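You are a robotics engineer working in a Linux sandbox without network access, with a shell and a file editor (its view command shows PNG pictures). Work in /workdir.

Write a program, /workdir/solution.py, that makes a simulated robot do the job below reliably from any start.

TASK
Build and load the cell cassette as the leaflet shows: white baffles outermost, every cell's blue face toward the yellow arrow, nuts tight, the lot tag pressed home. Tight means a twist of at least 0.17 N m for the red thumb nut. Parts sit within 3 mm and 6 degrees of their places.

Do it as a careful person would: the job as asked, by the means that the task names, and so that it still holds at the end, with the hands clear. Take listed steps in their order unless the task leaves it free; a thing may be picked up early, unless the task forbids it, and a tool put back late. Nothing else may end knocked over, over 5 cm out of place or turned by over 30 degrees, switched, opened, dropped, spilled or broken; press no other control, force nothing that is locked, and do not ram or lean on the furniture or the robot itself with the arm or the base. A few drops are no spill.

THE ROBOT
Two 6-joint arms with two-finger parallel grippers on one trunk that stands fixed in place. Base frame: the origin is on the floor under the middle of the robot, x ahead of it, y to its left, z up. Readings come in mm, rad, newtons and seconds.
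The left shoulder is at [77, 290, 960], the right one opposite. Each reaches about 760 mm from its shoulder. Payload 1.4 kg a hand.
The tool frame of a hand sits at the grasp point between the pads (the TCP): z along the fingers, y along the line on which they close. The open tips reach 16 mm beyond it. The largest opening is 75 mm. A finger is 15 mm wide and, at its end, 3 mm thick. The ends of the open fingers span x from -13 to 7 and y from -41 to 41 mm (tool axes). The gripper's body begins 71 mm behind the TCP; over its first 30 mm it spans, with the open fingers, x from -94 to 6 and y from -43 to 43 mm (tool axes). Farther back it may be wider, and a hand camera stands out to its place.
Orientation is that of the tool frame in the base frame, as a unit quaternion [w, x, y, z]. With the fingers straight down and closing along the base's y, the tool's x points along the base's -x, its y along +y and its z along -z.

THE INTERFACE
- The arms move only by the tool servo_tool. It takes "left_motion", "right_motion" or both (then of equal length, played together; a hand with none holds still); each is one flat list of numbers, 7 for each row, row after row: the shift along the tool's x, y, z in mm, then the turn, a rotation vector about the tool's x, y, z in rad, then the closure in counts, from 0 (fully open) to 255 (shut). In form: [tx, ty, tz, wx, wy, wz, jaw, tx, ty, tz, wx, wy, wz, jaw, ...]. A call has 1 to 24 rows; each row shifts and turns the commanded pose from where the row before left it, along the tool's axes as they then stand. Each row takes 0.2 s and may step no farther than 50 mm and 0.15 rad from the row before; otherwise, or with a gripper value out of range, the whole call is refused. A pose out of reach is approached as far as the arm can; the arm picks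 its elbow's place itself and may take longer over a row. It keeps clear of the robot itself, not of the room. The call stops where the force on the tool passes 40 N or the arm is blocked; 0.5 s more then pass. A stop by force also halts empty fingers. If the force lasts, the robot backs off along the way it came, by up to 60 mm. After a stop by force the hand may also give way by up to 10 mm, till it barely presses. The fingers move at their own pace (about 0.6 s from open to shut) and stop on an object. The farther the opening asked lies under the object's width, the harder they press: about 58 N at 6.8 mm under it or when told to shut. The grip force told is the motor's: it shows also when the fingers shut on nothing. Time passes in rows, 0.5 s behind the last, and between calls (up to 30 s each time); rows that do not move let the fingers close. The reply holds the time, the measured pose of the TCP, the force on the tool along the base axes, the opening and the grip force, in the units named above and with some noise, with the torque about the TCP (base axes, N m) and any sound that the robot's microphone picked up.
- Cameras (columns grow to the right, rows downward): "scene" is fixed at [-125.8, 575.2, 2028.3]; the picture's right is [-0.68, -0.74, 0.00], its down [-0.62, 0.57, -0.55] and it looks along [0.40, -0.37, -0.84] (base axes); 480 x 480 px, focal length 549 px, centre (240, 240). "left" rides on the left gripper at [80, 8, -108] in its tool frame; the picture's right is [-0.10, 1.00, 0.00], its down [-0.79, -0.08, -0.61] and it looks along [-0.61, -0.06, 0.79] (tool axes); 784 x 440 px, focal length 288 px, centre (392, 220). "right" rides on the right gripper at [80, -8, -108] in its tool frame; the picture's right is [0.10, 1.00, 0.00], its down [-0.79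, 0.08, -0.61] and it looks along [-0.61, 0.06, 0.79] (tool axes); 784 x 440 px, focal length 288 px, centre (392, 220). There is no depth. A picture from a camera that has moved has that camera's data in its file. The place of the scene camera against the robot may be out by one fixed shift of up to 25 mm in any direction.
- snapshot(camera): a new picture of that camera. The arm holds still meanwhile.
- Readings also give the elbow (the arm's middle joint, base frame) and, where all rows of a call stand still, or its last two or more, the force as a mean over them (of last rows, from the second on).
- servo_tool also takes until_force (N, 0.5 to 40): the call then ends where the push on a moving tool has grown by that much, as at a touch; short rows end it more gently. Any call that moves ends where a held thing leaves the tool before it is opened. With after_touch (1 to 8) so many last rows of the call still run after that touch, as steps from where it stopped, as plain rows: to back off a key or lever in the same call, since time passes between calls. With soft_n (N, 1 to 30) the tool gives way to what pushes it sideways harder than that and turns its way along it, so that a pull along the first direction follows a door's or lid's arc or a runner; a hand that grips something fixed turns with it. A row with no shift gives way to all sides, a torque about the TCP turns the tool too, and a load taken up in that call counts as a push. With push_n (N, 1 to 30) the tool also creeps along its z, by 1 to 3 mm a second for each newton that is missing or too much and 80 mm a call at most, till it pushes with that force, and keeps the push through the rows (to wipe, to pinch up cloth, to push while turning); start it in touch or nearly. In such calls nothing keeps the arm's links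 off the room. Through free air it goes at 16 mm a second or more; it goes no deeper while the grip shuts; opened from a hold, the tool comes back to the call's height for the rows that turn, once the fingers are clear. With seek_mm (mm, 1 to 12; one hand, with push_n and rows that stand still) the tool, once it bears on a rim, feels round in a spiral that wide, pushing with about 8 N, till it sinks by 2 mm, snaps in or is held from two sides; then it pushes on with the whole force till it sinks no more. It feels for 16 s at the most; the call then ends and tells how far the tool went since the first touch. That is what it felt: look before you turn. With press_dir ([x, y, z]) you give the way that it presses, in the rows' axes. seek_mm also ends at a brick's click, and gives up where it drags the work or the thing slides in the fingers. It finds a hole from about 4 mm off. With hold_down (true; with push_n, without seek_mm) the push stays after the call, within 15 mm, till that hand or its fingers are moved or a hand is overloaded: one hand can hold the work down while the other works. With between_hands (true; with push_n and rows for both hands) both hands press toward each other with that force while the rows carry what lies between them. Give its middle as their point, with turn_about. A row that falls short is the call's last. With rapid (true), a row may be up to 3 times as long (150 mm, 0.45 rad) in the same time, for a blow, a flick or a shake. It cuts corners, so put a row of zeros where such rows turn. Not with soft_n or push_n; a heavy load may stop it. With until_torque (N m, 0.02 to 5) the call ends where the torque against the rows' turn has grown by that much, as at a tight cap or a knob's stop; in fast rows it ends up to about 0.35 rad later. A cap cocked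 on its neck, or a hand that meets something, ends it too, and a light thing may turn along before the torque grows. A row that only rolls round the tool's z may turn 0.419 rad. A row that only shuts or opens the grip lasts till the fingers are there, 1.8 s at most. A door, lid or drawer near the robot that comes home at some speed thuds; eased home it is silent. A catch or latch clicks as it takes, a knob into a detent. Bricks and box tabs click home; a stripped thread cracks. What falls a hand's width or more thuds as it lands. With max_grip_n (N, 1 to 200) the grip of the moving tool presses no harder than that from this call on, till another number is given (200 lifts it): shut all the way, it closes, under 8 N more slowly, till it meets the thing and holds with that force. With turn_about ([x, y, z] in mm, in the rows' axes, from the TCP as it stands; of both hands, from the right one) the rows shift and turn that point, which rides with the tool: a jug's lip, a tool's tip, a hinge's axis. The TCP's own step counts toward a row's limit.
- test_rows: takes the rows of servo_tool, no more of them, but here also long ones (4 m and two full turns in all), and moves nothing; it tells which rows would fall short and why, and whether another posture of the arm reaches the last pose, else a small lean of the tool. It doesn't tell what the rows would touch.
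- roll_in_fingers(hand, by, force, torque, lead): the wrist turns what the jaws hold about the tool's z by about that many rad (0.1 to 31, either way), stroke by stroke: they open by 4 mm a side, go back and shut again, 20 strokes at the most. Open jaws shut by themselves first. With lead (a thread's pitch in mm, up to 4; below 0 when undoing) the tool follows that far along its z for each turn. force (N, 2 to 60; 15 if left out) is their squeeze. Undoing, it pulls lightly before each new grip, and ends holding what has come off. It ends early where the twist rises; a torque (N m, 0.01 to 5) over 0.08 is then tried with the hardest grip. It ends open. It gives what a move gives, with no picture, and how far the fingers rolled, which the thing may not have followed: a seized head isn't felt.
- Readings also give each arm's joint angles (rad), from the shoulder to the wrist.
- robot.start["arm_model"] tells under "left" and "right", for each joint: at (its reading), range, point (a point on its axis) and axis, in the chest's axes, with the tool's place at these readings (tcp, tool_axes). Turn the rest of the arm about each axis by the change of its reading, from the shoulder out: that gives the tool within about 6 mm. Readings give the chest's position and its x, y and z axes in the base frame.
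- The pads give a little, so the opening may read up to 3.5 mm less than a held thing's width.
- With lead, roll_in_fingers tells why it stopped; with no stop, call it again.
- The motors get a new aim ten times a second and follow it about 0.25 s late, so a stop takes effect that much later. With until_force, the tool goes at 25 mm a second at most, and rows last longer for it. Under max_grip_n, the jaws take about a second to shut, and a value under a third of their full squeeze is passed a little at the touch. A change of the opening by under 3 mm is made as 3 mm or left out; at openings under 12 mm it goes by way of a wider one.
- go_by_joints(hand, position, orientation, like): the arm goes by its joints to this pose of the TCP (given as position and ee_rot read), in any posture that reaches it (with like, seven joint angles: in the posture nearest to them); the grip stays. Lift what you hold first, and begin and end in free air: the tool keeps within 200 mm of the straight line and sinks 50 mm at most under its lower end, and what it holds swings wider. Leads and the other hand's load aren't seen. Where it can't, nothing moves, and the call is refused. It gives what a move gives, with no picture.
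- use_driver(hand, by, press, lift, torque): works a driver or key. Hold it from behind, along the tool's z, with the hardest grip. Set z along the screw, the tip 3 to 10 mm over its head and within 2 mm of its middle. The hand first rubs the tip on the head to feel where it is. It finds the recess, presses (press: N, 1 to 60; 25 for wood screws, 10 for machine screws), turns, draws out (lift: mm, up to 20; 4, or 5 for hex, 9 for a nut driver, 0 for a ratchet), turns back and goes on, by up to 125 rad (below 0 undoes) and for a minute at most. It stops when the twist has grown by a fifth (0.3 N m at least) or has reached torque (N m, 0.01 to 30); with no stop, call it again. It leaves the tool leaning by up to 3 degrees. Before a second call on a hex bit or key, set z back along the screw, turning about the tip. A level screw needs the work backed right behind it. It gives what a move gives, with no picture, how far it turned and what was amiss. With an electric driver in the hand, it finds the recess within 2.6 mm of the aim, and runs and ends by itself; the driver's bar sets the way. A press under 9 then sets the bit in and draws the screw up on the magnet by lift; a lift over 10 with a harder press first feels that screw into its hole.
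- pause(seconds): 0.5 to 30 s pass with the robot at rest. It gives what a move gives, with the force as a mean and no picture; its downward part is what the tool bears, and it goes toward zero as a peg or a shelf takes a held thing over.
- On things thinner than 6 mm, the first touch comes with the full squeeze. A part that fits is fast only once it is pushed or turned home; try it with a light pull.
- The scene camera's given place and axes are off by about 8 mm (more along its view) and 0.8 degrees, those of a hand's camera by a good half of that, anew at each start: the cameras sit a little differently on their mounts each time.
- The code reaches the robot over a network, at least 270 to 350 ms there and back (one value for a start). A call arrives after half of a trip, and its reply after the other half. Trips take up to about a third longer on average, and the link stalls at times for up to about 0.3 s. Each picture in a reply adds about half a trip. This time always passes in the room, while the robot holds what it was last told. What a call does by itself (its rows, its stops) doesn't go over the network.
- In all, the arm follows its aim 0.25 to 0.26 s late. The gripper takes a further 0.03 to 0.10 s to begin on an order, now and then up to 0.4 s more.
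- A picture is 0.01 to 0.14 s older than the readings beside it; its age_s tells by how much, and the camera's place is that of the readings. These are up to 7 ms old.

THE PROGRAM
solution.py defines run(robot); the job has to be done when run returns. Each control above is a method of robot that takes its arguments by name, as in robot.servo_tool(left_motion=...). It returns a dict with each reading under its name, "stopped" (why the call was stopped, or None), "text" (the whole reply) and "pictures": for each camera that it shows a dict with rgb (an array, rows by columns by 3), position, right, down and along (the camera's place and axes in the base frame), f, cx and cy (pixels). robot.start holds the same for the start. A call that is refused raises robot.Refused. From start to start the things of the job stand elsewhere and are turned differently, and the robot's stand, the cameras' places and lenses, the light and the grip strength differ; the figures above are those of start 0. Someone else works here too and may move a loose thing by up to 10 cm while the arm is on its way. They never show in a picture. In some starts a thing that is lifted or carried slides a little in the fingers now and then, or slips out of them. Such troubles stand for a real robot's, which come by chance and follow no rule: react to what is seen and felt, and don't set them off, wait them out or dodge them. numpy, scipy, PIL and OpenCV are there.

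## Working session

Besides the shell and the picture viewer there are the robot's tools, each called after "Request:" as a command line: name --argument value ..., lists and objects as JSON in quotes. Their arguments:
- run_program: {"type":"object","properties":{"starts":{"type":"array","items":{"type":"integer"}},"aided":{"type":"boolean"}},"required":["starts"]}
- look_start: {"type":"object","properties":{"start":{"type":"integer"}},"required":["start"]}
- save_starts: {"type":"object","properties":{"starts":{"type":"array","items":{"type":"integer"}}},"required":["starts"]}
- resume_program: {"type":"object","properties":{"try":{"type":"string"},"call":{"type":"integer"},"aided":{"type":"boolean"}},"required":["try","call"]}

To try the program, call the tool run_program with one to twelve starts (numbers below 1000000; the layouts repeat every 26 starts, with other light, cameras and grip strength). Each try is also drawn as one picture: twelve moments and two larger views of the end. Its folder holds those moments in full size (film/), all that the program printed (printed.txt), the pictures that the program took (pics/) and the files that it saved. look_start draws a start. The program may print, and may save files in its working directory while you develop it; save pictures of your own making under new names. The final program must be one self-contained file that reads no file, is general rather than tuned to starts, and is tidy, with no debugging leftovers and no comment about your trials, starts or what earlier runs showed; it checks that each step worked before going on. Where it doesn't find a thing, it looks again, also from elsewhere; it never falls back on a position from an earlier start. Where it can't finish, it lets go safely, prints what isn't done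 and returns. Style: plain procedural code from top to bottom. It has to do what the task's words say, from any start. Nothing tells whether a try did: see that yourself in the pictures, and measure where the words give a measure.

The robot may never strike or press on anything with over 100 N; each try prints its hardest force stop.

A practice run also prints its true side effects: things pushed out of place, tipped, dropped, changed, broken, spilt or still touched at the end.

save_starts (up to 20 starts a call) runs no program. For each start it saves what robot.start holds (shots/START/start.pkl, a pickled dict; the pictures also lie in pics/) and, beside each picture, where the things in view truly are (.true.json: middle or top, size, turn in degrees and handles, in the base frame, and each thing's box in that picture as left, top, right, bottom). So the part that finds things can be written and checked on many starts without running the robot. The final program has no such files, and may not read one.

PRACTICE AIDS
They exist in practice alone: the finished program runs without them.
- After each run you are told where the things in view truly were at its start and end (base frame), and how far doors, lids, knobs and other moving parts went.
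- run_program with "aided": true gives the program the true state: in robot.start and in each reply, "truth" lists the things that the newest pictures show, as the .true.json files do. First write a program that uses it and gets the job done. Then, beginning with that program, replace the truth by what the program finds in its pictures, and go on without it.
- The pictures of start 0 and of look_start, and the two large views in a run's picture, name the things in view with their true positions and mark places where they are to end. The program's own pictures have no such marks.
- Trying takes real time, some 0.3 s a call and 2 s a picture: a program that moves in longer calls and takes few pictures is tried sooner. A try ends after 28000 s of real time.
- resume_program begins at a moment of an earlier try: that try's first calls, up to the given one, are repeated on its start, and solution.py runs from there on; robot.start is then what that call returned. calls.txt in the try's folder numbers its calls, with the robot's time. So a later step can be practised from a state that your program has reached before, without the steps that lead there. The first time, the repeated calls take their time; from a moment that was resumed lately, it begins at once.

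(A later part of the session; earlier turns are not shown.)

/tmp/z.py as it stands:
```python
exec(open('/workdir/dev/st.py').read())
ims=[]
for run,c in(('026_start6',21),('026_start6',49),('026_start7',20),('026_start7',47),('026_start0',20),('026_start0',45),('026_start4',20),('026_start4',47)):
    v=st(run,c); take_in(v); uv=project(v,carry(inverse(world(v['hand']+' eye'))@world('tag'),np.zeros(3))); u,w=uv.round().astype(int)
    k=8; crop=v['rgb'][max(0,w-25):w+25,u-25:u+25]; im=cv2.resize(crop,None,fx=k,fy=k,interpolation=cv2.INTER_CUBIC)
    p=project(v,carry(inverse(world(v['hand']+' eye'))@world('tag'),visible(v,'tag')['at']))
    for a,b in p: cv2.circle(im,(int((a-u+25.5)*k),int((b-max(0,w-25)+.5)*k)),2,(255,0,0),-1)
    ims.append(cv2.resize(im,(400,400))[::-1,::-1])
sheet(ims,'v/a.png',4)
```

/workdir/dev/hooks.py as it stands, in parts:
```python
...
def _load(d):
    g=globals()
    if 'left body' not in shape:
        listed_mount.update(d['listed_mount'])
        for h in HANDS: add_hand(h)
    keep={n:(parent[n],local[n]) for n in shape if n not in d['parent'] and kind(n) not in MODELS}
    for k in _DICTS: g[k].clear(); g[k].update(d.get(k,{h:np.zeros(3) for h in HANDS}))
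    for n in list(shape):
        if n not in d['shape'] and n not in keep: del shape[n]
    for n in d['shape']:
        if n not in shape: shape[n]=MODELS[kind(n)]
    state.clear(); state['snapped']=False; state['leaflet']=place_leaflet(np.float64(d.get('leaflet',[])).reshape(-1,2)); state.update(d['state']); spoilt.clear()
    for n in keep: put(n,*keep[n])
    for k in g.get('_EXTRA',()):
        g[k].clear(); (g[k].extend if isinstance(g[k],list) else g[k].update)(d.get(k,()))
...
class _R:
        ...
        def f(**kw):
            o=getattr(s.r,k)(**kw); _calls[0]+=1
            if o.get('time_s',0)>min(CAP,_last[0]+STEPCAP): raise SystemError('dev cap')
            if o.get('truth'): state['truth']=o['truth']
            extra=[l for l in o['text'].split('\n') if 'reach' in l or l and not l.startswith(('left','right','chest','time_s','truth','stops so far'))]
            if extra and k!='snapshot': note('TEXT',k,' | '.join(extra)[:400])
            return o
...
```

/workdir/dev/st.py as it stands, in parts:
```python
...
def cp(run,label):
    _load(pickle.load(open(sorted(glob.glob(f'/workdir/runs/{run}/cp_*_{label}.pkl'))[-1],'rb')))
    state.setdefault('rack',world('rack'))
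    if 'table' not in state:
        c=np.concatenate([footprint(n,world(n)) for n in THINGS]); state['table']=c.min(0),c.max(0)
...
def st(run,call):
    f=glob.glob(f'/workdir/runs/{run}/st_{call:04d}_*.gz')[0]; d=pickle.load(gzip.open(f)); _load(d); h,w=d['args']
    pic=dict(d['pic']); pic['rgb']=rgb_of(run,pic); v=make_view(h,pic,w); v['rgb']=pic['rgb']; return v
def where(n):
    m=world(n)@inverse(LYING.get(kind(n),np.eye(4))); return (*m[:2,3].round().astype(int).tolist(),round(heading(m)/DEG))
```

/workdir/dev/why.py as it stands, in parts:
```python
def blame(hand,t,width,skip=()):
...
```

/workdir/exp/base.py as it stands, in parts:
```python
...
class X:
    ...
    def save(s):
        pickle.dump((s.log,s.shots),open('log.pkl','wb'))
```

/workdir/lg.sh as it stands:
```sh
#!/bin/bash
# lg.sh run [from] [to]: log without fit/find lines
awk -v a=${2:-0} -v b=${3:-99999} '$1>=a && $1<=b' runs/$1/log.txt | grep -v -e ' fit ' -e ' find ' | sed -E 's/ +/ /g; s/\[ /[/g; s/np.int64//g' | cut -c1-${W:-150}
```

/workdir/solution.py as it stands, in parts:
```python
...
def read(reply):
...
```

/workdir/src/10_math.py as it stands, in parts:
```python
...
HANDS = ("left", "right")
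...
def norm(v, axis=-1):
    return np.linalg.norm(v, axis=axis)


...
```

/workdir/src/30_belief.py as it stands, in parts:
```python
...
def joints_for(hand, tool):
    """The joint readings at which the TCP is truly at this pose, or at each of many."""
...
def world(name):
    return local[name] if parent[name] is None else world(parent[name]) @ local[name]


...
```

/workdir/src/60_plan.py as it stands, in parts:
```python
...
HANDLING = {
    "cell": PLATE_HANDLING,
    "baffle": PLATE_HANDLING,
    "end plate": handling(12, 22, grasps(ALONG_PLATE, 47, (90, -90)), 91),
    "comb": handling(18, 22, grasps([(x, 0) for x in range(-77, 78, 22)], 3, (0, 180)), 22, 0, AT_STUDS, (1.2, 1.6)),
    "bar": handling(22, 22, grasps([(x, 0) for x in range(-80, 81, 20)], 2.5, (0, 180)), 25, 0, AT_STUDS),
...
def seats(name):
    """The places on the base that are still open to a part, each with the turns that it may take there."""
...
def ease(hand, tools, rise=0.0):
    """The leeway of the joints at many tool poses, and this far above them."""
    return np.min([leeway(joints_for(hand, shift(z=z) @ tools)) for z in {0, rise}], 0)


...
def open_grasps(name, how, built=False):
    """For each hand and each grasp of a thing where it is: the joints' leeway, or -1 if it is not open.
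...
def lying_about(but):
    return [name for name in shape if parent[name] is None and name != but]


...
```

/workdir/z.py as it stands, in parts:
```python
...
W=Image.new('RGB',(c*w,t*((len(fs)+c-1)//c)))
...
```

```bash
cd /workdir && W=110 ./lg.sh 028_start25 475 600 | grep -v -e 'CHECKP' | sed -E 's/^([0-9]+) [0-9.]+ /\1 /; s/TRUE baffle 2 \[[^]]*\] /T /' | head -64;  W=110 ./lg.sh 028_start25 1057 1135 | grep -v -e 'CHECKP' -e arrive| sed -E 's/^([0-9]+) [0-9.]+ /\1 /; s/TRUE cell 2 \[[^]]*\] /T /' | awk '!s[$0]++' | head -24
```

```text
475 TRUE baffle 1 [89. 3.3 42. ] err [-1.4 -2.5 1.4] tilt 0
475 IN SEAT baffle 1 [-1.55 0.57 2.02 -0.75 0.57 0.72] True
475 IN SEAT baffle 1 [-1.55 0.57 2.02 -0.75 0.57 0.72] True
475 TRANSFER baffle 2 right [-88. 0. 10.] [0.21 0.74 -0.64]
479 arrive right [-0.12 -2.9 -2.69 10.07 1.36 4.32]
480 arrive right [-5.39 -4.38 -3.24 11.45 -2.99 -11.77]
482 at grasp baffle 2 [-4.03 -1.58 -0.92 0.29 -0.31 -0.22] [1.3, -0.8, 0.6]
483 at grasp baffle 2 [-2.1 -0.99 0.07 0.19 -0.11 -0.1 ] [0.4, -0.4, -1.0]
484 shut 2.4
486 in hand [0.39 -0.21 -15.57 -0.21 7.22 -0.49]
490 T err [-0.3 -15.2 5. ] tilt 7
492 T err [-1.3 -0.5 -0.3] tilt 7
492 side view baffle 2 True 333.85
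493 arrive right [111.38 -60.62 42.96 212.4 194.06 -253.73]
494 arrive right [114.02 -65.31 45.55 222.84 202.8 -265.87]
495 arrive right [110.46 -58.85 47.33 215.4 190.49 -257.42]
496 T err [-1.7 -0.5 0.6] tilt 21
496 hover baffle 2 [-40.1 23.6 192.28 -37.25 21.1 217.32]
497 arrive right [-2.24 4.77 2.07 -13.88 -14.66 17.99]
498 arrive right [3.05 0.74 1.69 -5.84 6.98 -3.89]
499 arrive right [-6.72 -1.52 -4.36 5.24 -12.52 6.92]
500 T err [0.1 -1.8 -0.7] tilt 1
500 hover baffle 2 [-0.79 -3.27 53.52 0.73 -3.3 51.13]
501 arrive right [-2.85 0.86 -3.77 -13.31 0.36 8.47]
502 arrive right [-3.96 2.38 -2.43 -10.62 0.4 9.39]
503 arrive right [-4.15 0.71 -2.07 -1.58 -13.11 5.56]
504 T err [-0.2 -2.8 -0.4] tilt 1
504 hover baffle 2 [1.89 -2.07 57.46 1.78 -2.08 55.77]
507 T err [-0.3 -8.8 0.3] tilt 1
507 down baffle 2 [-1.08 -5.01 55.82 -0.44 -5.05 58.75] [1.3, 2.5, 0.4]
521 jiggled baffle 2 [-46.32 26.95 197.38 -41.29 23.97 224.39]
530 TEXT servo_tool right hand out of reach, approached as far as the arm can: row 14 (row 14: joint 3,
530 TROUBLE out of reach
530 tight route right -3.73
533 RETAKE 7.42
536 arrive right [-2.33 -14.87 -7.67 23.12 -0.68 -19.09]
537 arrive right [3.74 -3.2 -0.13 -4.46 5.73 4.25]
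538 arrive right [-0.87 -0.59 0.55 1.32 8.97 -8.12]
540 arrive right [1.5 -1.05 0.15 4.36 2.4 -7.69]
541 arrive right [-0.6 -1.26 -1.74 6.24 2.59 -10.36]
542 arrive right [0.61 0.46 -0.31 2.1 8.03 -3.97]
548 down baffle 2 [-0.13 3.03 1.94 0.11 3.03 2.47] [-0.2, -0.5, 1.9]
553 TRANSFER baffle 2 right [-88. 0. 10.] [0.21 0.73 -0.65]
557 arrive right [2.36 1.04 -1.83 -1.88 -0.41 6.71]
558 arrive right [1.13 2.08 -0.39 -3.97 0.2 -1.57]
560 at grasp baffle 2 [-1.69 1.03 0.43 0.06 0.06 0.06] [0.8, 0.5, 1.2]
561 shut 2.4
563 in hand [-5.1 -0.14 -1.83 -0.23 -1.53 -0.35]
564 TEXT servo_tool right hand out of reach, approached as far as the arm can: row 20 (row 20: the arm 
564 TROUBLE out of reach
564 TRANSFER baffle 2 right [-88. 0. 10.] [0.47 0.06 -0.88]
566 T err [-0.3 -12.4 9.3] tilt 1
567 T err [-0.3 -13.6 6.4] tilt 1
567 side view baffle 2 True 337.48
568 arrive right [2.92 -0.6 1.18 -1.16 0.99 -4.72]
569 arrive right [2.41 -0.95 -1.32 2.65 9.77 -11.06]
570 arrive right [5.05 -0.47 4.71 1.51 0.99 -3.76]
571 T err [0.1 -15.9 9. ] tilt 1
571 hover baffle 2 [0.03 -3.07 73.74 0.42 -3.19 68.35]
572 arrive right [0.58 -1.79 -0.44 2.74 8.16 -7.08]
573 arrive right [-0.2 -0.75 -0.84 2.74 10.84 -7.18]
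574 arrive right [0.56 -0.78 0.09 -0.1 2.07 1.06]
575 T err [0.3 -16.3 7.2] tilt 4
575 hover baffle 2 [-0.57 0.93 61.87 -0.8 0.93 62.61]
1057 TRUE cell 1 [-0.9 -2.4 42. ] err [0.1 1.5 -0.7] tilt 0
1057 IN SEAT cell 1 [-0.72 -0.66 -1.1 -0.91 -0.67 -0.33] True
1057 TRANSFER cell 2 right [-22. 0. 10.] [0.14 0.48 -0.87]
1064 at grasp cell 2 [1.07 0.36 1.87 -0.17 0.32 0.23] [-1.1, -0.4, 0.3]
1065 shut 2.4
1067 in hand [-0.85 0.03 -2.03 -0.34 -0.37 -0.27]
1070 T err [-0.3 -0. 0.2] tilt 0
1071 T err [2.2 -1.1 0.5] tilt 0
1071 side view cell 2 True 316.75
1073 T err [0.1 -1. 1.1] tilt 0
1073 hover cell 2 [-2.11 1.45 61.15 -2.13 1.45 61.08]
1075 T err [0.4 -0.9 0.6] tilt 0
1075 hover cell 2 [0.39 0.59 61.68 0.35 0.59 61.6 ]
1078 T err [-0.2 -6.8 0.2] tilt 1
1078 down cell 2 [-2.54 -3.12 58.72 -3.34 -3.16 55.62] [1.6, 1.6, 1.6]
1080 jiggled cell 2 [-0.76 3.04 54.67 -0.27 3.03 55.91]
1083 T err [0.3 -6.4 8.7] tilt 4
1083 down cell 2 [-3.68 8.45 54.92 -3.67 7.45 70.9 ] [0.7, 2.1, 1.4]
1092 jiggled cell 2 [-47.85 42.55 254.28 -37.92 34.3 298.39]
1101 TEXT servo_tool right hand out of reach, approached as far as the arm can: row 13 (row 13: joint 2
1101 TROUBLE out of reach
1101 TRANSFER cell 2 right [-22. 0. 10.] [0.36 -0.19 0.91]
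1102 tight route right -18.0
1115 down cell 2 [0.65 5.65 11.62 -0.05 5.61 14.8 ] [-1.7, -1.3, 5.4]
```

```bash
cd /workdir && cat > dev/arr.py <<'EOF'
import sys,glob,gzip,pickle,re,numpy as np
rows=[]
for run in sys.argv[1:]:
    have={int(f.split('_')[-2]):f for f in glob.glob(run+'/st_*.gz')}
    for l in open(run+'/log.txt'):
        p=l.split()
        if len(p)>3 and p[2]=='arrive' and int(p[0])+1 in have:
            d=pickle.load(gzip.open(have[int(p[0])+1])); h=p[3]; m=np.array([float(x) for x in re.findall(r'\[(.*?)\]',l)[0].split()])
            if h in d['held']: rows.append((int(run.split('start')[1]),h=='right',*d['joints'][h],np.linalg.norm(m[:3]),*d['droop'][h]))
R=np.array(rows); np.save('/tmp/arr.npy',R); np.set_printoptions(precision=2,suppress=True,linewidth=200)
for j,bins in ((2,[0,.45,.5,.55,.6,.7,.8,1,1.3,1.7,3]),(3,[-2,0,.5,1,1.2,1.3,1.35,2]),(1,[-2,0,.4,.8,1,1.2,1.4,2])):
    print('joint',j)
    for a,b in zip(bins,bins[1:]):
        k=(R[:,2+j]>=a)&(R[:,2+j]<b)
        if k.any(): print('  ',a,b,k.sum(),np.percentile(R[k,8],[50,90]),'droop',(R[k,9:].mean(0)*1000).round())
for s in np.unique(R[:,0]):
    print(int(s),[(k.sum(),np.percentile(R[k,8],[50,90]).round(1).tolist(),np.median(R[k,4]).round(2)) for h in (0,1) for k in [(R[:,0]==s)&(R[:,1]==h)] if k.any()])
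EOF
python dev/arr.py runs/028_* | sed 's/np.int64//g; s/np.float64//g'
```

```text
joint 2
   0 0.45 4 [6.7  7.78] droop [  6.  -8.  14. -11.   8.   9.]
   0.45 0.5 1 [3.13 3.13] droop [-10.  23. -71.  52. -29.  -7.]
   0.5 0.55 3 [3.46 4.59] droop [ -2. -23.  16. -13. -24.   6.]
   0.55 0.6 3 [4.54 5.79] droop [ -1.  -5. -12.   8. -24.   2.]
   0.6 0.7 26 [0.98 3.32] droop [ -1.  -9.   7. -10.   3.  -0.]
   0.7 0.8 42 [1.27 3.23] droop [-1. -9.  5. -8. -0.  0.]
   0.8 1 54 [1.71 3.43] droop [-1. -2. -4. -1. -0. -0.]
   1 1.3 88 [1.06 2.53] droop [ 0. -5.  3. -4. -0. -1.]
   1.3 1.7 42 [0.98 1.9 ] droop [-1. -5.  2. -6. -1. -2.]
   1.7 3 41 [0.87 2.33] droop [-2.  3. -7. -0. -2.  2.]
joint 3
   -2 0 27 [  0.92 198.8 ] droop [-3.  5. -8.  0. -2.  3.]
   0 0.5 15 [0.96 2.39] droop [-1.  2. -9.  2. -3. -0.]
   0.5 1 146 [1.23 3.95] droop [-1. -4. -0. -4. -1. -1.]
   1 1.2 104 [1.09 2.79] droop [-0. -7.  4. -6. -0. -1.]
   1.2 1.3 10 [0.63 1.71] droop [ -1. -10.  -1.  -1.  -2.  -1.]
   1.3 1.35 1 [3.46 3.46] droop [ -3. -50.  78. -51.  -9.  14.]
   1.35 2 1 [6.47 6.47] droop [ 21. -50.  80. -60.  40.  40.]
joint 1
   -2 0 3 [503.28 533.68] droop [-30.  50. -80.  60. -40.  40.]
   0 0.4 2 [1.31 1.67] droop [ -0. -11.  -0. -14.   4.   4.]
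   0.4 0.8 120 [0.94 2.04] droop [-0. -4.  2. -6. -0. -2.]
   0.8 1 103 [1.38 3.36] droop [-1. -5. -1. -3.  0. -0.]
   1 1.2 63 [1.28 3.4 ] droop [-1. -7.  5. -7. -0. -1.]
   1.2 1.4 13 [3.46 6.83] droop [ 1. -4. -5.  1. -5.  4.]
1 [((12), [1.1, 1.7], (2.27)), ((30), [1.6, 3.8], (1.06))]
5 [((40), [0.8, 1.2], (1.33)), ((9), [0.9, 2.1], (1.24))]
8 [((3), [3.1, 3.2], (0.63))]
11 [((8), [0.9, 1.9], (1.42)), ((13), [1.0, 1.3], (1.26))]
13 [((3), [0.8, 0.8], (1.42)), ((2), [0.8, 1.2], (0.8))]
14 [((7), [2.2, 3.2], (0.73)), ((20), [0.9, 3.4], (1.02))]
20 [((13), [1.2, 2.0], (1.43)), ((22), [1.7, 3.0], (0.73))]
21 [((7), [1.1, 2.6], (1.37))]
22 [((1), [0.7, 0.7], (2.05))]
23 [((13), [0.8, 2.3], (1.05)), ((18), [1.2, 3.5], (0.74))]
24 [((14), [1.0, 2.0], (0.94)), ((15), [1.6, 2.0], (1.1))]
25 [((18), [1.7, 3.4], (1.18)), ((36), [3.1, 137.2], (0.83))]
```

```bash
cd /workdir && grep -E '^(1075|1078|1083|566|567|507) ' runs/028_start25/log.txt | grep -e 'fit cell' -e 'fit baffle' -e 'fit base' | cut -c1-60; grep -E '^(561|563|567|570) ' runs/028_start20/log.txt | grep -e 'fit cell' | cut -c1-60; C=3 S=520 python z.py 330 held 028_start25:486 507 567 1075 1078 1083; cat dev/st.py; cat dev/replay.py
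```

```text
507 1140.6   fit base 0 0.91 5055.94
507 1140.6   fit baffle 2 0 0.79 539.97
507 1140.6   fit baffle 2 1 0.79 544.51
507 1140.6   fit baffle 2 4 0.87 570.85
566 1342.3   fit base 0 0.91 5052.17
566 1342.3   fit baffle 2 0 0.85 500.94
566 1342.3   fit baffle 2 1 0.85 501.47
566 1342.3   fit baffle 2 4 0.79 391.82
567 1342.3   fit base 0 0.87 1761.18
567 1342.3   fit baffle 2 0 0.48 226.87
567 1342.3   fit baffle 2 1 0.8 280.84
567 1342.3   fit baffle 2 4 0.95 146.76
1075 2548.1   fit base 0 0.91 7127.03
1075 2548.1   fit cell 2 0 0.95 360.14
1078 2552.9   fit base 0 0.9 7267.17
1078 2552.9   fit cell 2 0 0.82 360.17
1078 2552.9   fit cell 2 1 0.8 354.82
1078 2552.9   fit cell 2 4 0.88 391.66
1083 2565.1   fit base 0 0.91 7276.42
1083 2565.1   fit cell 2 0 0.88 370.15
561 1203.5   fit cell 2 0 0.72 589.06
561 1203.5   fit cell 2 1 0.74 592.27
561 1203.5   fit cell 2 4 0.71 581.46
563 1206.8   fit cell 2 0 0.95 281.77
567 1215.4   fit cell 2 0 0.71 588.58
567 1215.4   fit cell 2 1 0.74 584.85
567 1215.4   fit cell 2 4 0.93 589.72
570 1221.8   fit cell 2 0 0.92 601.75
[486, 507, 567, 1075, 1078, 1083]
import glob,pickle,gzip,sys,time,os,json
_src=''.join(open(f).read() for f in sorted(glob.glob('/workdir/src/*.py')))
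exec(compile(_src,'src','exec'))
_h=open('/workdir/dev/hooks.py').read()
exec(_h[_h.index('_EXTRA'):_h.index('def checkpoint')]); exec(open('/workdir/dev/lib.py').read().split('\n',2)[2])
def cp(run,label):
    _load(pickle.load(open(sorted(glob.glob(f'/workdir/runs/{run}/cp_*_{label}.pkl'))[-1],'rb')))
    state.setdefault('rack',world('rack'))
    if 'table' not in state:
        c=np.concatenate([footprint(n,world(n)) for n in THINGS]); state['table']=c.min(0),c.max(0)
_J={}
def rgb_of(run,pic):
    if run not in _J: _J[run]=[(f,json.load(open(f))) for f in sorted(glob.glob(f'/workdir/runs/{run}/pics/*t.json'))]
    f=min(_J[run],key=lambda fj:norm(np.array(fj[1]['position'])-pic['position'])+100*norm(np.array(fj[1]['along'])-pic['along']))[0]
    return cv2.imread(f[:-4]+'png')[...,::-1].copy()
def st(run,call):
    f=glob.glob(f'/workdir/runs/{run}/st_{call:04d}_*.gz')[0]; d=pickle.load(gzip.open(f)); _load(d); h,w=d['args']
    pic=dict(d['pic']); pic['rgb']=rgb_of(run,pic); v=make_view(h,pic,w); v['rgb']=pic['rgb']; return v
def where(n):
    m=world(n)@inverse(LYING.get(kind(n),np.eye(4))); return (*m[:2,3].round().astype(int).tolist(),round(heading(m)/DEG))
"""replay.py run from to : sequential re-estimation over stored pictures with the present code"""
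exec(open('/workdir/dev/st.py').read())
run,a,b=sys.argv[1],int(sys.argv[2]),int(sys.argv[3]); VERB=int(os.environ.get('V',0))
calls=[c for c in sorted(int(f.split('st_')[-1][:4]) for f in glob.glob(f'/workdir/runs/{run}/st_*.gz')) if a<=c<=b]
class R:
    def snapshot(s,camera): return {'pictures':{camera:s.pic}}
r=R(); prev=None
def seat_of(n):
    S=seats(n).reshape(-1,4,4); return min(S,key=lambda s:norm(misses(n,s)[:,:2]).sum()+30*abs(wrap(heading(inverse(world('base')@s)@world(n))))*(kind(n) not in('tag','nut')))
for c in calls:
    d=pickle.load(gzip.open(glob.glob(f'/workdir/runs/{run}/st_{c:04d}_*.gz')[0])); h,w=d['args']; r.pic=dict(d['pic']); r.pic['rgb']=rgb_of(run,r.pic)
    if prev is None: _load(d)
    else:
        for hh,n in d['held'].items():
            if hh not in held:
                mine=_dump(); _load(d); o=prev['parent'][n]; old=(world(o)@prev['local'][n] if o else prev['local'][n]); q=joints_for(hh,old@inverse(local[n])); lo=local[n]; _load(mine); set_joints(hh,q)
                slip=untwist(inverse(world(hh))@world(n)@inverse(lo))*(1,0,1,0,1,0); put(n,hh,twist(slip)@lo,IN_GRIP,world(hh)); held[hh]=n
        for hh,n in list(held.items()):
            if hh not in d['held']: del held[hh]; put(n,d['parent'][n],d['local'][n],spread(1.,.7))
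    for hh in HANDS: set_joints(hh,d['joints'][hh]); opening[hh]=d['opening'][hh]; set_opening(hh,opening[hh])
    prev=d; names=list(held.values()) or sys.argv[4:]; t=time.time()
    seen=look(r,h,*names)
    print(c,h,[k for k,v in seen.items() if v is False],*[(n,seen[n],misses(n,seat_of(n)).ravel().round(1).tolist()) for n in names],round(time.time()-t,1))
    if os.environ.get('O'): cv2.imwrite(f'/workdir/v/rp_{c}.jpg',overlay(state['view'],r.pic['rgb'],[n for n in shape if n.split()[0] not in HANDS],2)[...,::-1])
```

View /workdir/v/a.png

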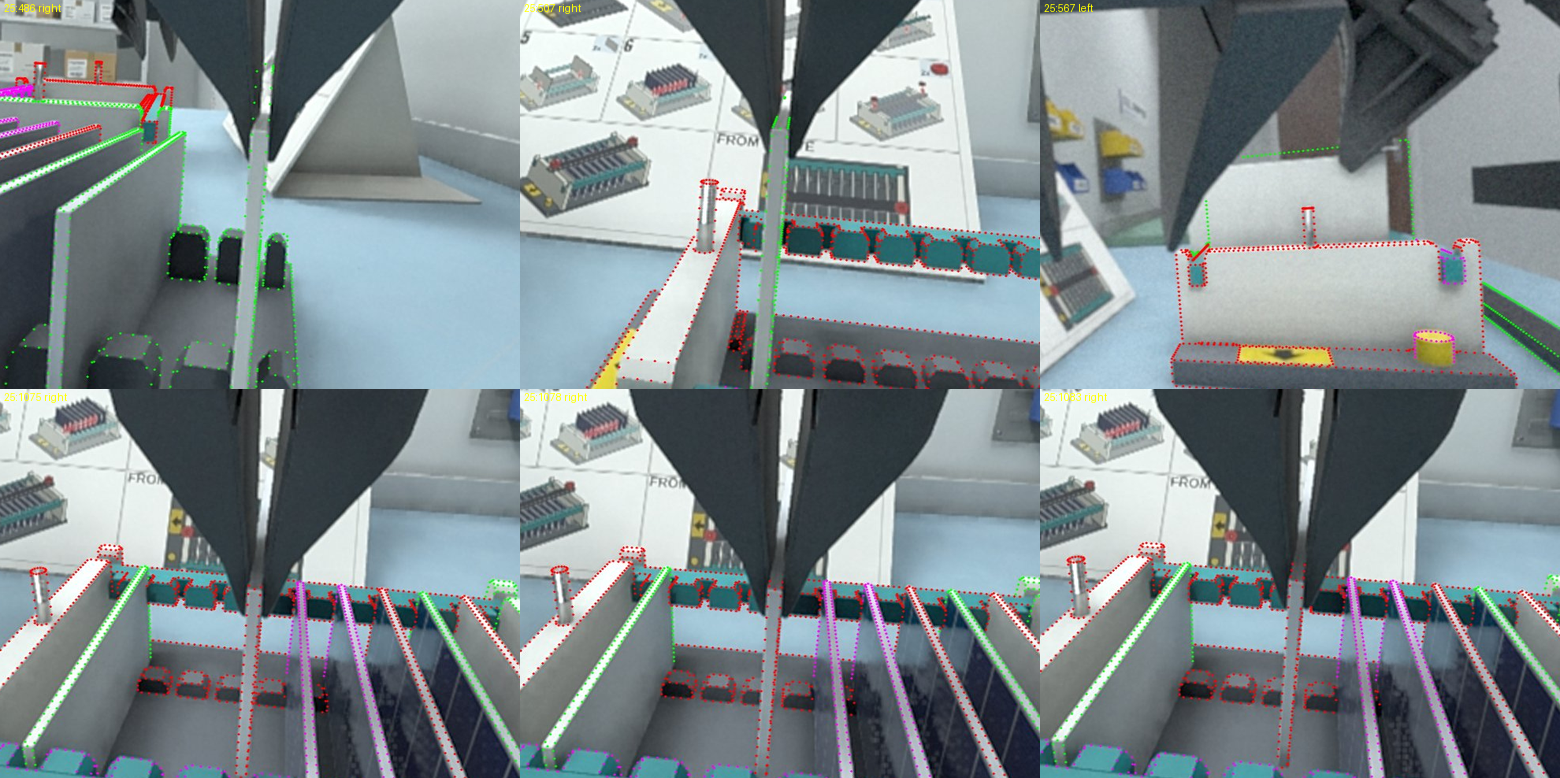

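```bash
cd /workdir && f(){ ./lg.sh 028_start$1 | grep -e TROUBLE -e TRANSFER -e STOPOVER -e DRAGGED -e RAKE -e 'POOR' -e 'SOUGHT' -e course -e 'IN SEAT' -e PRESSED | sed -E 's/^([0-9]+) [0-9.]+ /\1 /' | cut -c1-125 | awk '{k=$2" "$3" "$4" "$5; if(k!=p) print; p=k}' | grep -v 'IN SEAT.*True' | head -$2; }; for s in 22 21 13 8; do echo == $s; f $s 22; done
```

```text
== 22
22 SOUGHT tag False
27 STOPOVER tag left [344.46 -259.49]
29 SOUGHT tag False
29 TROUBLE tag is not where it was
32 SOUGHT tag False
40 SOUGHT tag True
42 SOUGHT tag False
47 STOPOVER bar left [461.86 470.48]
50 SOUGHT tag False
76 SOUGHT tag True
78 SOUGHT tag False
83 TRANSFER tag left [-141.3 -55.3 16. ] [0.69 0.06 -0.72]
85 SOUGHT comb 1 False
85 SOUGHT tag True
96 POOR HOLD tag
144 PRESSED True False [[-2.09 -2.52 0.84]]
169 PRESSED True False [[-3.74 -1.45 0.15]]
194 PRESSED True False [[-5.97 -3.03 1.47]]
220 PRESSED True False [[-5.37 -5.05 1.52]]
246 PRESSED True False [[-5.84 -7.64 0.65]]
272 PRESSED True False [[-5.43 -7.8 1.08]]
298 PRESSED True False [[-6.07 -9.47 0.79]]
== 21
22 SOUGHT tag True
22 STOPOVER tag left [343.05 442.63]
46 SOUGHT tag True
46 TRANSFER tag left [-141.3 -55.3 16. ] [0.25 -0.48 -0.84]
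85 SOUGHT comb 2 False
104 PRESSED True True [[-0.17 0.07 0.36]]
104 STOPOVER nut 1 right [343.71 -121.94]
126 TRANSFER end plate 1 left [-114. 0. 10.] [0.33 0.1 -0.94]
161 TRANSFER end plate 2 left [114. 0. 10.] [0.59 0.18 -0.79]
197 TRANSFER comb 1 left [0. -66.5 54. ] [0.17 -0. -0.98]
225 STOPOVER comb 2 left [455.65 396.78]
246 TRANSFER comb 2 left [0. 66.5 54. ] [0.14 -0.48 -0.87]
279 course base -2.11 -2.11 [452.98 -20.82] -71.56 ['bar'] ('end plate 1', 'left')
279 STOPOVER bar left [468.02 272.95]
322 DRAGGED base [-3.05 4.31 -0.12 -0.03 -0.04 0.65] [1.28 -0.38 -0.09 -0.48 -0.42 0.24]
322 course base -0.32 -0.32 [447.21 -20.85] -69.21 [] ('end plate 1', 'left')
337 DRAGGED base [-0.78 4.38 -0. -0.04 -0.01 0.13] [0.78 -1.5 1.12 -0.4 -0.55 -0.34]
== 13
22 SOUGHT tag True
22 STOPOVER tag left [280.94 -191.46]
47 SOUGHT tag False
49 SOUGHT tag True
49 TRANSFER tag right [-141.3 -55.3 16. ] [-0.35 0.42 -0.84]
114 PRESSED True True [[0.17 -0.15 0.38]]
118 TRANSFER end plate 1 left [-114. 0. 10.] [0.17 0.04 -0.98]
153 TRANSFER end plate 2 left [114. 0. 10.] [0.34 0.07 -0.94]
190 TRANSFER comb 2 left [0. -66.5 54. ] [0. 0. -1.]
205 SOUGHT nut 2 False
219 course base -1.79 -1.79 [383.72 67.86] -104.46 ['nut 1', 'nut 2'] ('end plate 1', 'left')
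219 STOPOVER nut 1 right [295.81 -137.14]
243 STOPOVER nut 2 left [328.51 629.16]
286 DRAGGED base [1.76 1.9 -0.07 -0.06 -0.02 0.31] [2. 0.09 -0.39 -0.75 -0.12 0.44]
286 course base -0.41 -0.41 [374.44 44.59] -107.66 [] ('end plate 2', 'right')
304 DRAGGED base [-6.48 4.21 0.01 0.01 0.01 -0.7 ] [1.06 -1.7 -4.76 -1.62 -1.39 -0.11]
== 8
22 SOUGHT tag True
22 STOPOVER bar left [472.64 540.77]
45 SOUGHT tag True
45 course base -3.84 -3.84 [417.86 13.33] 79.46 ['nut 1'] ('base', 'left')
45 course base -3.72 -9.72 [423.16 29.46] 80.46 ['nut 1'] ('base', 'left')
45 STOPOVER nut 1 left [329.16 257.9 ]
87 DRAGGED base [1.41 -0.35 0.01 0.01 0. 0.41] [-0.02 0.28 -0.6 -0. 0.15 -0.07]
89 SOUGHT tag True
89 STOPOVER tag left [330.49 476.56]
113 SOUGHT tag True
113 TRANSFER tag left [-141.3 -55.3 16. ] [0.17 -0.52 -0.84]
181 PRESSED True True [[-0.08 0.32 -0.45]]
184 RAKE comb 1 bar left [598.63 109.73 789.76] [0.84 -0.4 -0.37] [522.99 145.48] [595.2 127.65]
205 SOUGHT comb 1 True
205 RAKED comb 1 False [644.73 100.17]
205 RAKE comb 1 bar left [574.73 36.94 788.89] [0.82 -0.44 -0.36] [504.88 73.89] [630.78 123.43]
214 SOUGHT comb 1 True
214 RAKED comb 1 False [644.37 100.05]
214 RAKE comb 1 bar left [584.72 108.19 791.25] [0.84 -0.38 -0.38] [513.84 139.84] [589.63 125.87]
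223 SOUGHT comb 1 True
223 RAKED comb 1 False [643.5 100.03]
223 RAKE comb 1 bar left [595.49 189.39 795.43] [0.87 -0.26 -0.41] [538.82 206.24] [626.45 108.38]
```

```bash
cd /workdir && W=120 ./lg.sh 028_start22 83 170 | grep -v -e arrive -e CHECKP | sed -E 's/^([0-9]+) [0-9.]+ /\1 /' | head -50; C=4 S=390 python z.py 200 tag 028_start22:29 32 40 76 85 96 112 143
```

```text
83 SOUGHT tag False
83 TRANSFER tag left [-141.3 -55.3 16. ] [0.69 0.06 -0.72]
85 SOUGHT comb 1 False
85 SOUGHT tag True
90 at grasp tag [-0.03 0.1 -0.2 -0.03 -0. -0.12] [-0.2, 0.3, 2.4]
91 shut 15.3
93 in hand [0.84 0.01 1.05 -0.02 -0.16 -0.01]
96 POOR HOLD tag
98 side view tag False 352.35
100 hover tag [0.04 -0.09 12.91]
103 dipped [-0.58 -0.87 6.67] [-0.4, 0.0, 0.1]
105 push 7 [0.3, 0.9, 6.1] []
107 push 15 [0.4, 0.4, 15.0] []
112 side view tag None 373.31
112 pushed (7, 15) [-1.96 -0.3 3.65]
117 IN SEAT tag [-2.09 0.36 2.99] True
117 stray 106
118 side view tag True 374.97
118 IN SEAT tag [-1.73 0.33 1.72] True
118 stray 9
125 at grasp tag [0.41 -1.88 -0.42 0.07 0.07 -0.08] [-0.4, -0.2, 0.7]
126 shut 15.5
128 push 12.0 [1.1, 0.3, 13.6] []
130 push 19.5 [0.2, 1.1, 19.8] []
132 push 25.5 [-0.8, 0.5, 25.3] []
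134 push 30.0 [0.2, 1.4, 27.7] []
136 push 30.0 [-0.6, 0.9, 30.5] []
144 side view tag True 373.29
144 PRESSED True False [[-2.09 -2.52 0.84]]
150 at grasp tag [-0.39 -0.14 -0.71 0.15 0.02 -0.12] [0.0, 0.4, 0.0]
151 shut 15.5
153 push 13.6 [0.6, 0.2, 13.8] []
155 push 22.1 [-1.1, 1.1, 22.9] []
157 push 28.9 [-0.4, 0.2, 27.7] []
159 push 34.0 [-0.7, 0.3, 32.9] []
161 push 34.0 [-0.3, 0.3, 33.3] []
169 side view tag True 374.14
169 PRESSED True False [[-3.74 -1.45 0.15]]
169 IN SEAT tag [-3.74 -1.45 0.15] True
[29, 32, 40, 76, 85, 96, 112, 143]
```

View /workdir/v/a.png

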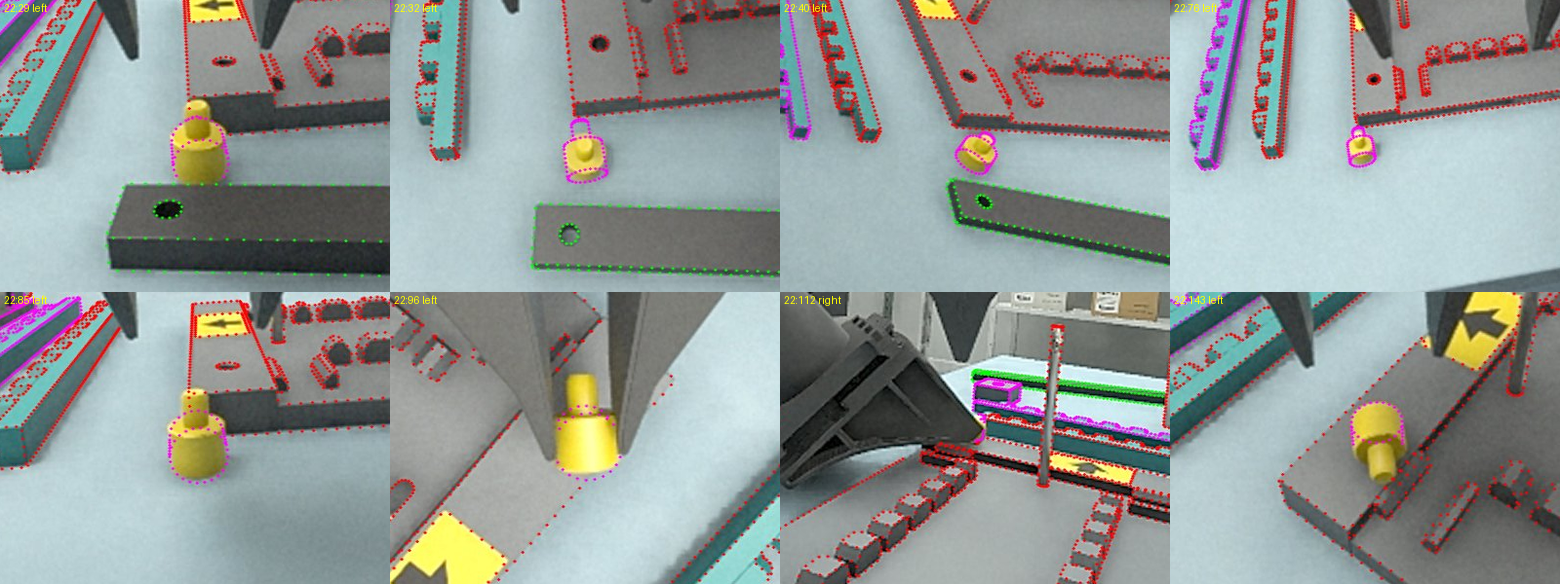

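```bash
cd /workdir && W=120 ./lg.sh 028_start8 184 225 | grep -v -e CHECKP | sed -E 's/^([0-9]+) [0-9.]+ /\1 /' | head -30; python - <<'EOF'
exec(open('/workdir/dev/st.py').read())
from PIL import Image
ims=[]
for s in (22,):
    cp('028_start22','survey'); print(where('tag'))
import subprocess
subprocess.run('C=4 S=390 RAW=1 python z.py 120 tag 028_start22:1-22; cp v/a.png v/b.png; C=3 S=520 python z.py 400 bar 028_start8:196-214',shell=True)
a=Image.open('v/a.png');b=Image.open('v/b.png'); W=Image.new('RGB',(1560,min(a.height,780)+292)); W.paste(b,(0,0)); W.paste(a,(0,292)); W.save('v/a.png')
EOF
```

```text
184 RAKE comb 1 bar left [598.63 109.73 789.76] [0.84 -0.4 -0.37] [522.99 145.48] [595.2 127.65]
189 arrive left [3.49 -0.48 0.45 -2.23 1.06 -1.75]
190 arrive left [1.93 0.12 -0.64 -0.91 -3.32 2.15]
192 at grasp bar [0.78 -0.15 0.5 0.08 -0.04 -0.05] [0.3, -1.0, 0.3]
193 shut 21.1
195 in hand [-0.65 0. -0.42 0.05 -0.1 0.02]
198 TRUE bar [108. -163.1 80. ] err [0.3 1. 0.5] tilt 21
199 arrive left [-2.32 -1.11 -3.07 1.16 -10.2 -8.78]
200 arrive left [-0.48 0.39 -0.35 3.71 -4.51 1.02]
205 SOUGHT comb 1 True
205 TRUE bar [92.9 -176.6 79. ] err [0.1 0.1 0. ] tilt 8
205 RAKED comb 1 False [644.73 100.17]
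205 RAKE comb 1 bar left [574.73 36.94 788.89] [0.82 -0.44 -0.36] [504.88 73.89] [630.78 123.43]
207 TRUE bar [27.1 -150.6 75. ] err [0.4 0.5 0.2] tilt 21
208 arrive left [0.26 -1.04 1.12 -0.82 5.14 -5.52]
209 arrive left [1.4 -2.05 1.17 2.26 4.65 2.38]
214 SOUGHT comb 1 True
214 RAKED comb 1 False [644.37 100.05]
214 RAKE comb 1 bar left [584.72 108.19 791.25] [0.84 -0.38 -0.38] [513.84 139.84] [589.63 125.87]
216 TRUE bar [103. -150.7 77. ] err [0.4 0.3 -0.3] tilt 22
217 arrive left [1.35 0.54 1.67 -1.86 4.35 0.31]
218 arrive left [-0.82 -0.79 0.95 -4.66 -0.94 2.75]
223 SOUGHT comb 1 True
223 TRUE bar [89.2 -172.1 82. ] err [-0. 0. -0.9] tilt 8
223 RAKED comb 1 False [643.5 100.03]
223 RAKE comb 1 bar left [595.49 189.39 795.43] [0.87 -0.26 -0.41] [538.82 206.24] [626.45 108.38]
[20, 22]
[198, 205, 207, 214]
(392, 193, -177)
```

View /workdir/v/a.png

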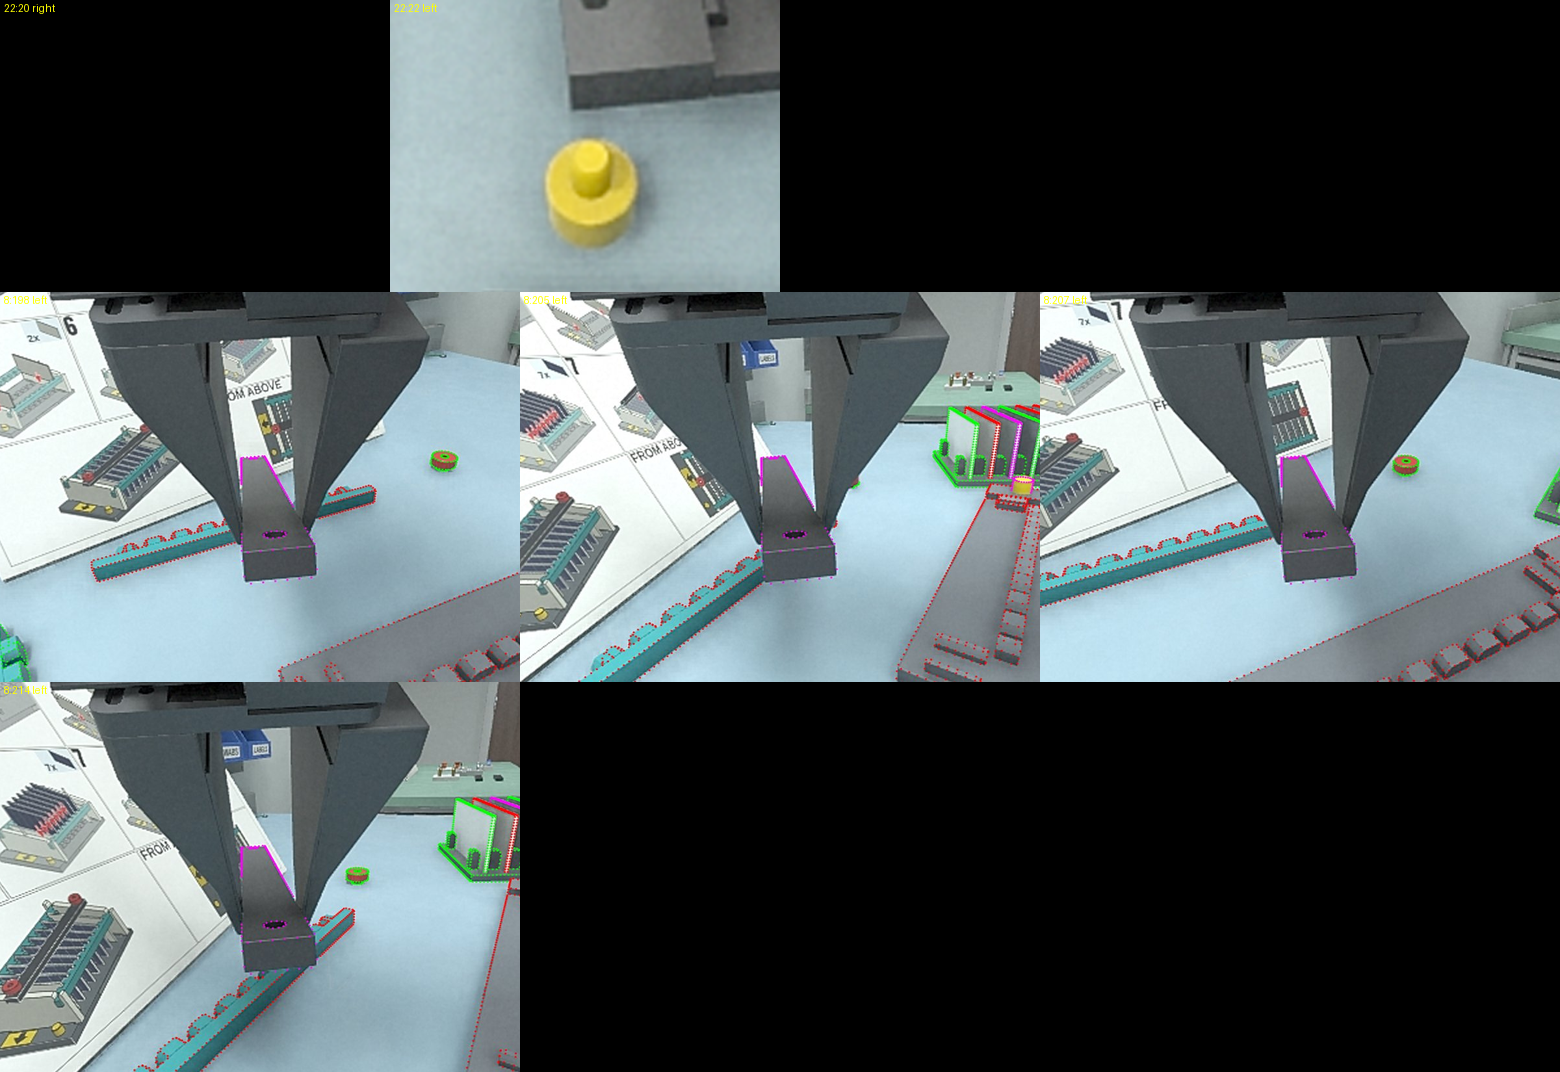

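```bash
cd /workdir && export OMP_NUM_THREADS=1 OPENBLAS_NUM_THREADS=1 && cat dev/lib.py | head -60 | cut -c1-200; cat dev/plansim.py | cut -c1-220; cat dev/why.py | cut -c1-200
```

```text
import pickle,sys,time,glob,json,os
for _f in sorted(glob.glob('/workdir/src/[1-4]*.py')): exec(compile(open(_f).read(),_f,'exec'))
np.set_printoptions(precision=2,suppress=True,linewidth=170)
def overlay(view,rgb,names,scale=2):
    im=cv2.resize(rgb,None,fx=scale,fy=scale,interpolation=cv2.INTER_CUBIC); im=(255*(im/max(1,np.percentile(rgb,99.5))).clip(0,1)**.7).astype(np.uint8)
    for i,n in enumerate(names):
        uv=project(view,carry(inverse(world(view['hand']+' eye'))@world(n),visible(view,n)['at']))
        for u,v in uv: cv2.circle(im,(int(((u+.5)*scale-.5)*16),int(((v+.5)*scale-.5)*16)),int(8*scale),[(255,0,0),(0,255,0),(255,0,255)][i%3],-1,cv2.LINE_AA,4)
    return im[::-1,::-1].copy()
def sheet(ims,out,cols=1):
    ims=list(ims)
    while len(ims)%cols: ims.append(ims[0]*0)
    cv2.imwrite(out,np.vstack([np.hstack(ims[i:i+cols]) for i in range(0,len(ims),cols)])[...,::-1])
def reset(st):
    for d in(parent,local,shape,place_in_state,joints,seen_from,table_colour): d.clear()
    state['cov']=np.zeros((0,0)); leaflet.clear()
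    for h in HANDS: arm_error[h]=np.zeros(15)
    import types; wake(types.SimpleNamespace(start=st))
def start(k): return pickle.load(open(f'/workdir/shots/{k%26}/start.pkl','rb'))
PAL=np.array([(70,70,70),(255,255,255),(0,200,150),(255,0,0),(255,255,0),(0,0,255),(150,200,230)],np.uint8)
def maskpic(v):
    im=np.zeros(v['image'].shape,np.uint8)
    for i in(0,6,1,5,2,3,4): im[v['maps'][8+i]==0]=PAL[i]
    return im[::-1,::-1]
VERB=0
def note(*a):
    if VERB: print(*[round(float(x),2) if isinstance(x,(float,np.floating)) else x for x in a])
def trace(*a): pass
def checkpoint(*a): pass
"""plansim.py run ... : runs the job logic with ideal skills from a survey checkpoint"""
exec(open('/workdir/dev/st.py').read())
out=[]
def wake(r): pass
def survey(r): pass
def examine(r,n): pass
def park(r,h): pass
def recover(r): pass
def pick(r,hand,name,hold,how): put(name,hand,inverse(hold)); held[hand]=name; out.append(f'aside {name} {where0[name]}' )
def set_down(r,hand,spot): n=held.pop(hand); put(n,None,spot); out[-1]+=f'->{where(n)}'
def transfer(r,name,hand,hold,seat): put(name,'base',seat); mounted[name]=seat
def fasten(r,n): return True
def drag(robot,way,blockers,handle,hand,hold):
    name=root(handle)
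    for other in blockers:
        if not stop_over(robot, other, list(footprint(name, way, 14)), False): out.append('NOPLACE '+other); raise LookupError("no place for " + other)
    a=where(name); put(name,None,way[-1]); out.append(f'DRAG {name} {a}->{where(name)} by {handle} {hand} [{len(done)}]')
def rake(robot,name):
    for pulls in range(5):
        way=None if graspable(name) else plan_rake(name); a=where(name)
        if not way: break
        put(way[0],way[1],inverse(way[2])); held[way[1]]=way[0]; set_joints(way[1],joints_for(way[1],ABOVE@way[4]@way[2]))
        put(name,None,way[5]); out.append(f'RAKE {name} {a}->{where(name)} {way[:2]}')
    for h in list(held):
        out.append('stick'); put_away(robot,h); set_joints(h,joints_for(h,mirrored(h,330,460,970,0,5)))
    if not pulls: out.append('norake '+name)
    return pulls>0
if __name__=='__main__':
  VERB=int(os.environ.get('V',0))
  for r in sys.argv[1:]:
    cp(r,'survey'); c=np.concatenate([footprint(n,world(n)) for n in THINGS]); state['table']=c.min(0)-(0,80),c.max(0)+(0,80); out.clear(); t=time.time(); where0={n:where(n) for n in THINGS}
    try: work(None); res='OK'
    except RuntimeError as e: res='FAIL '+str(e)
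    print(r,res,round(time.time()-t),'s:',' | '.join(out),flush=True)
def blame(hand,t,width,skip=()):
    worst=(99,)
    for part in family(hand):
        if parent[part] in HANDS and part.split()[0] not in HANDS: continue
        for pose in (t,shift(z=11)@t,ABOVE@t@shift(z=-30)):
            p=carry(pose,hand_points(hand,width,[part])); lim=1.8 if 'finger' in part or 'heel' in part else 7
            for n in [n for n in shape if n.split()[0] not in HANDS and n not in skip]+['chest','table','leaflet']:
                g=gap(p,[obstacle(np.eye(4),CHEST)] if n=='chest' else [] if n=='table' else obstacles(hand,list(shape))[:-1] if n=='leaflet' else [obstacle(world(n),shape[n]['boxes'])])
                if n=='table' or g<p[:,2].min()-TABLE: worst=min(worst,(round(float(g-lim),1),part[len(hand)+1:],n))
    return worst
```

```bash
cd /workdir && export OMP_NUM_THREADS=1 OPENBLAS_NUM_THREADS=1 && python - <<'EOF'
exec(open('/workdir/dev/st.py').read())
v=st('028_start21',337) if glob.glob('runs/028_start21/st_0337*') else None
print({n:where(n) for n in lying_about(None)})
how=HANDLING['baffle']; places=seats('baffle 1')
for n in ('baffle 1','baffle 2'):
    s=open_grasps(n,how); print(n,world(n)[:2,3].round(),{h:(int((s[h]>0).sum()),s[h].max().round(2)) for h in HANDS})
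    e=ease('right',world(n)@how['grasps'],28); k=np.argsort(-e)[:3]; print(e[k].round(2), joints_for('right',world(n)@how['grasps'][k]).round(2))
    exec(open('dev/why.py').read())
    for i in k: print(blame('right',world(n)@how['grasps'][i],17,()))
EOF
```

```text
{'base': (452, -17, -69), 'rack': (532, -253, -165), 'stand': (563, 397, -73), 'nut 1': (345, -122, -97), 'nut 2': (683, -110, -103), 'bar': (468, 274, 9), 'block': (390, 370, 0)}
baffle 1 [ 616. -230.] {'left': (0, np.float64(-1.0)), 'right': (0, np.float64(-1.0))}
[-1.83 -1.87 -1.92] [[ 0.24  1.45 -1.21  1.61  2.47  1.5 ]
 [ 0.22  1.44 -1.23  1.61  2.38  1.47]
 [ 0.27  1.45 -1.31  1.66  2.47  1.54]]
(4.4, 'finger a', 'baffle 2')
(5.0, 'finger a', 'baffle 2')
(-0.7, 'camera', 'comb 2')
baffle 2 [ 595. -236.] {'left': (0, np.float64(-1.0)), 'right': (0, np.float64(-1.0))}
[-0.78 -0.82 -0.88] [[ 0.24  1.43  0.06  1.42  2.47  1.5 ]
 [ 0.22  1.43 -0.19  1.44  2.38  1.47]
 [ 0.27  1.45 -0.26  1.49  2.47  1.54]]
(4.3, 'finger a', 'cell 7')
(4.8, 'finger a', 'cell 7')
(-2.5, 'camera', 'comb 2')
```

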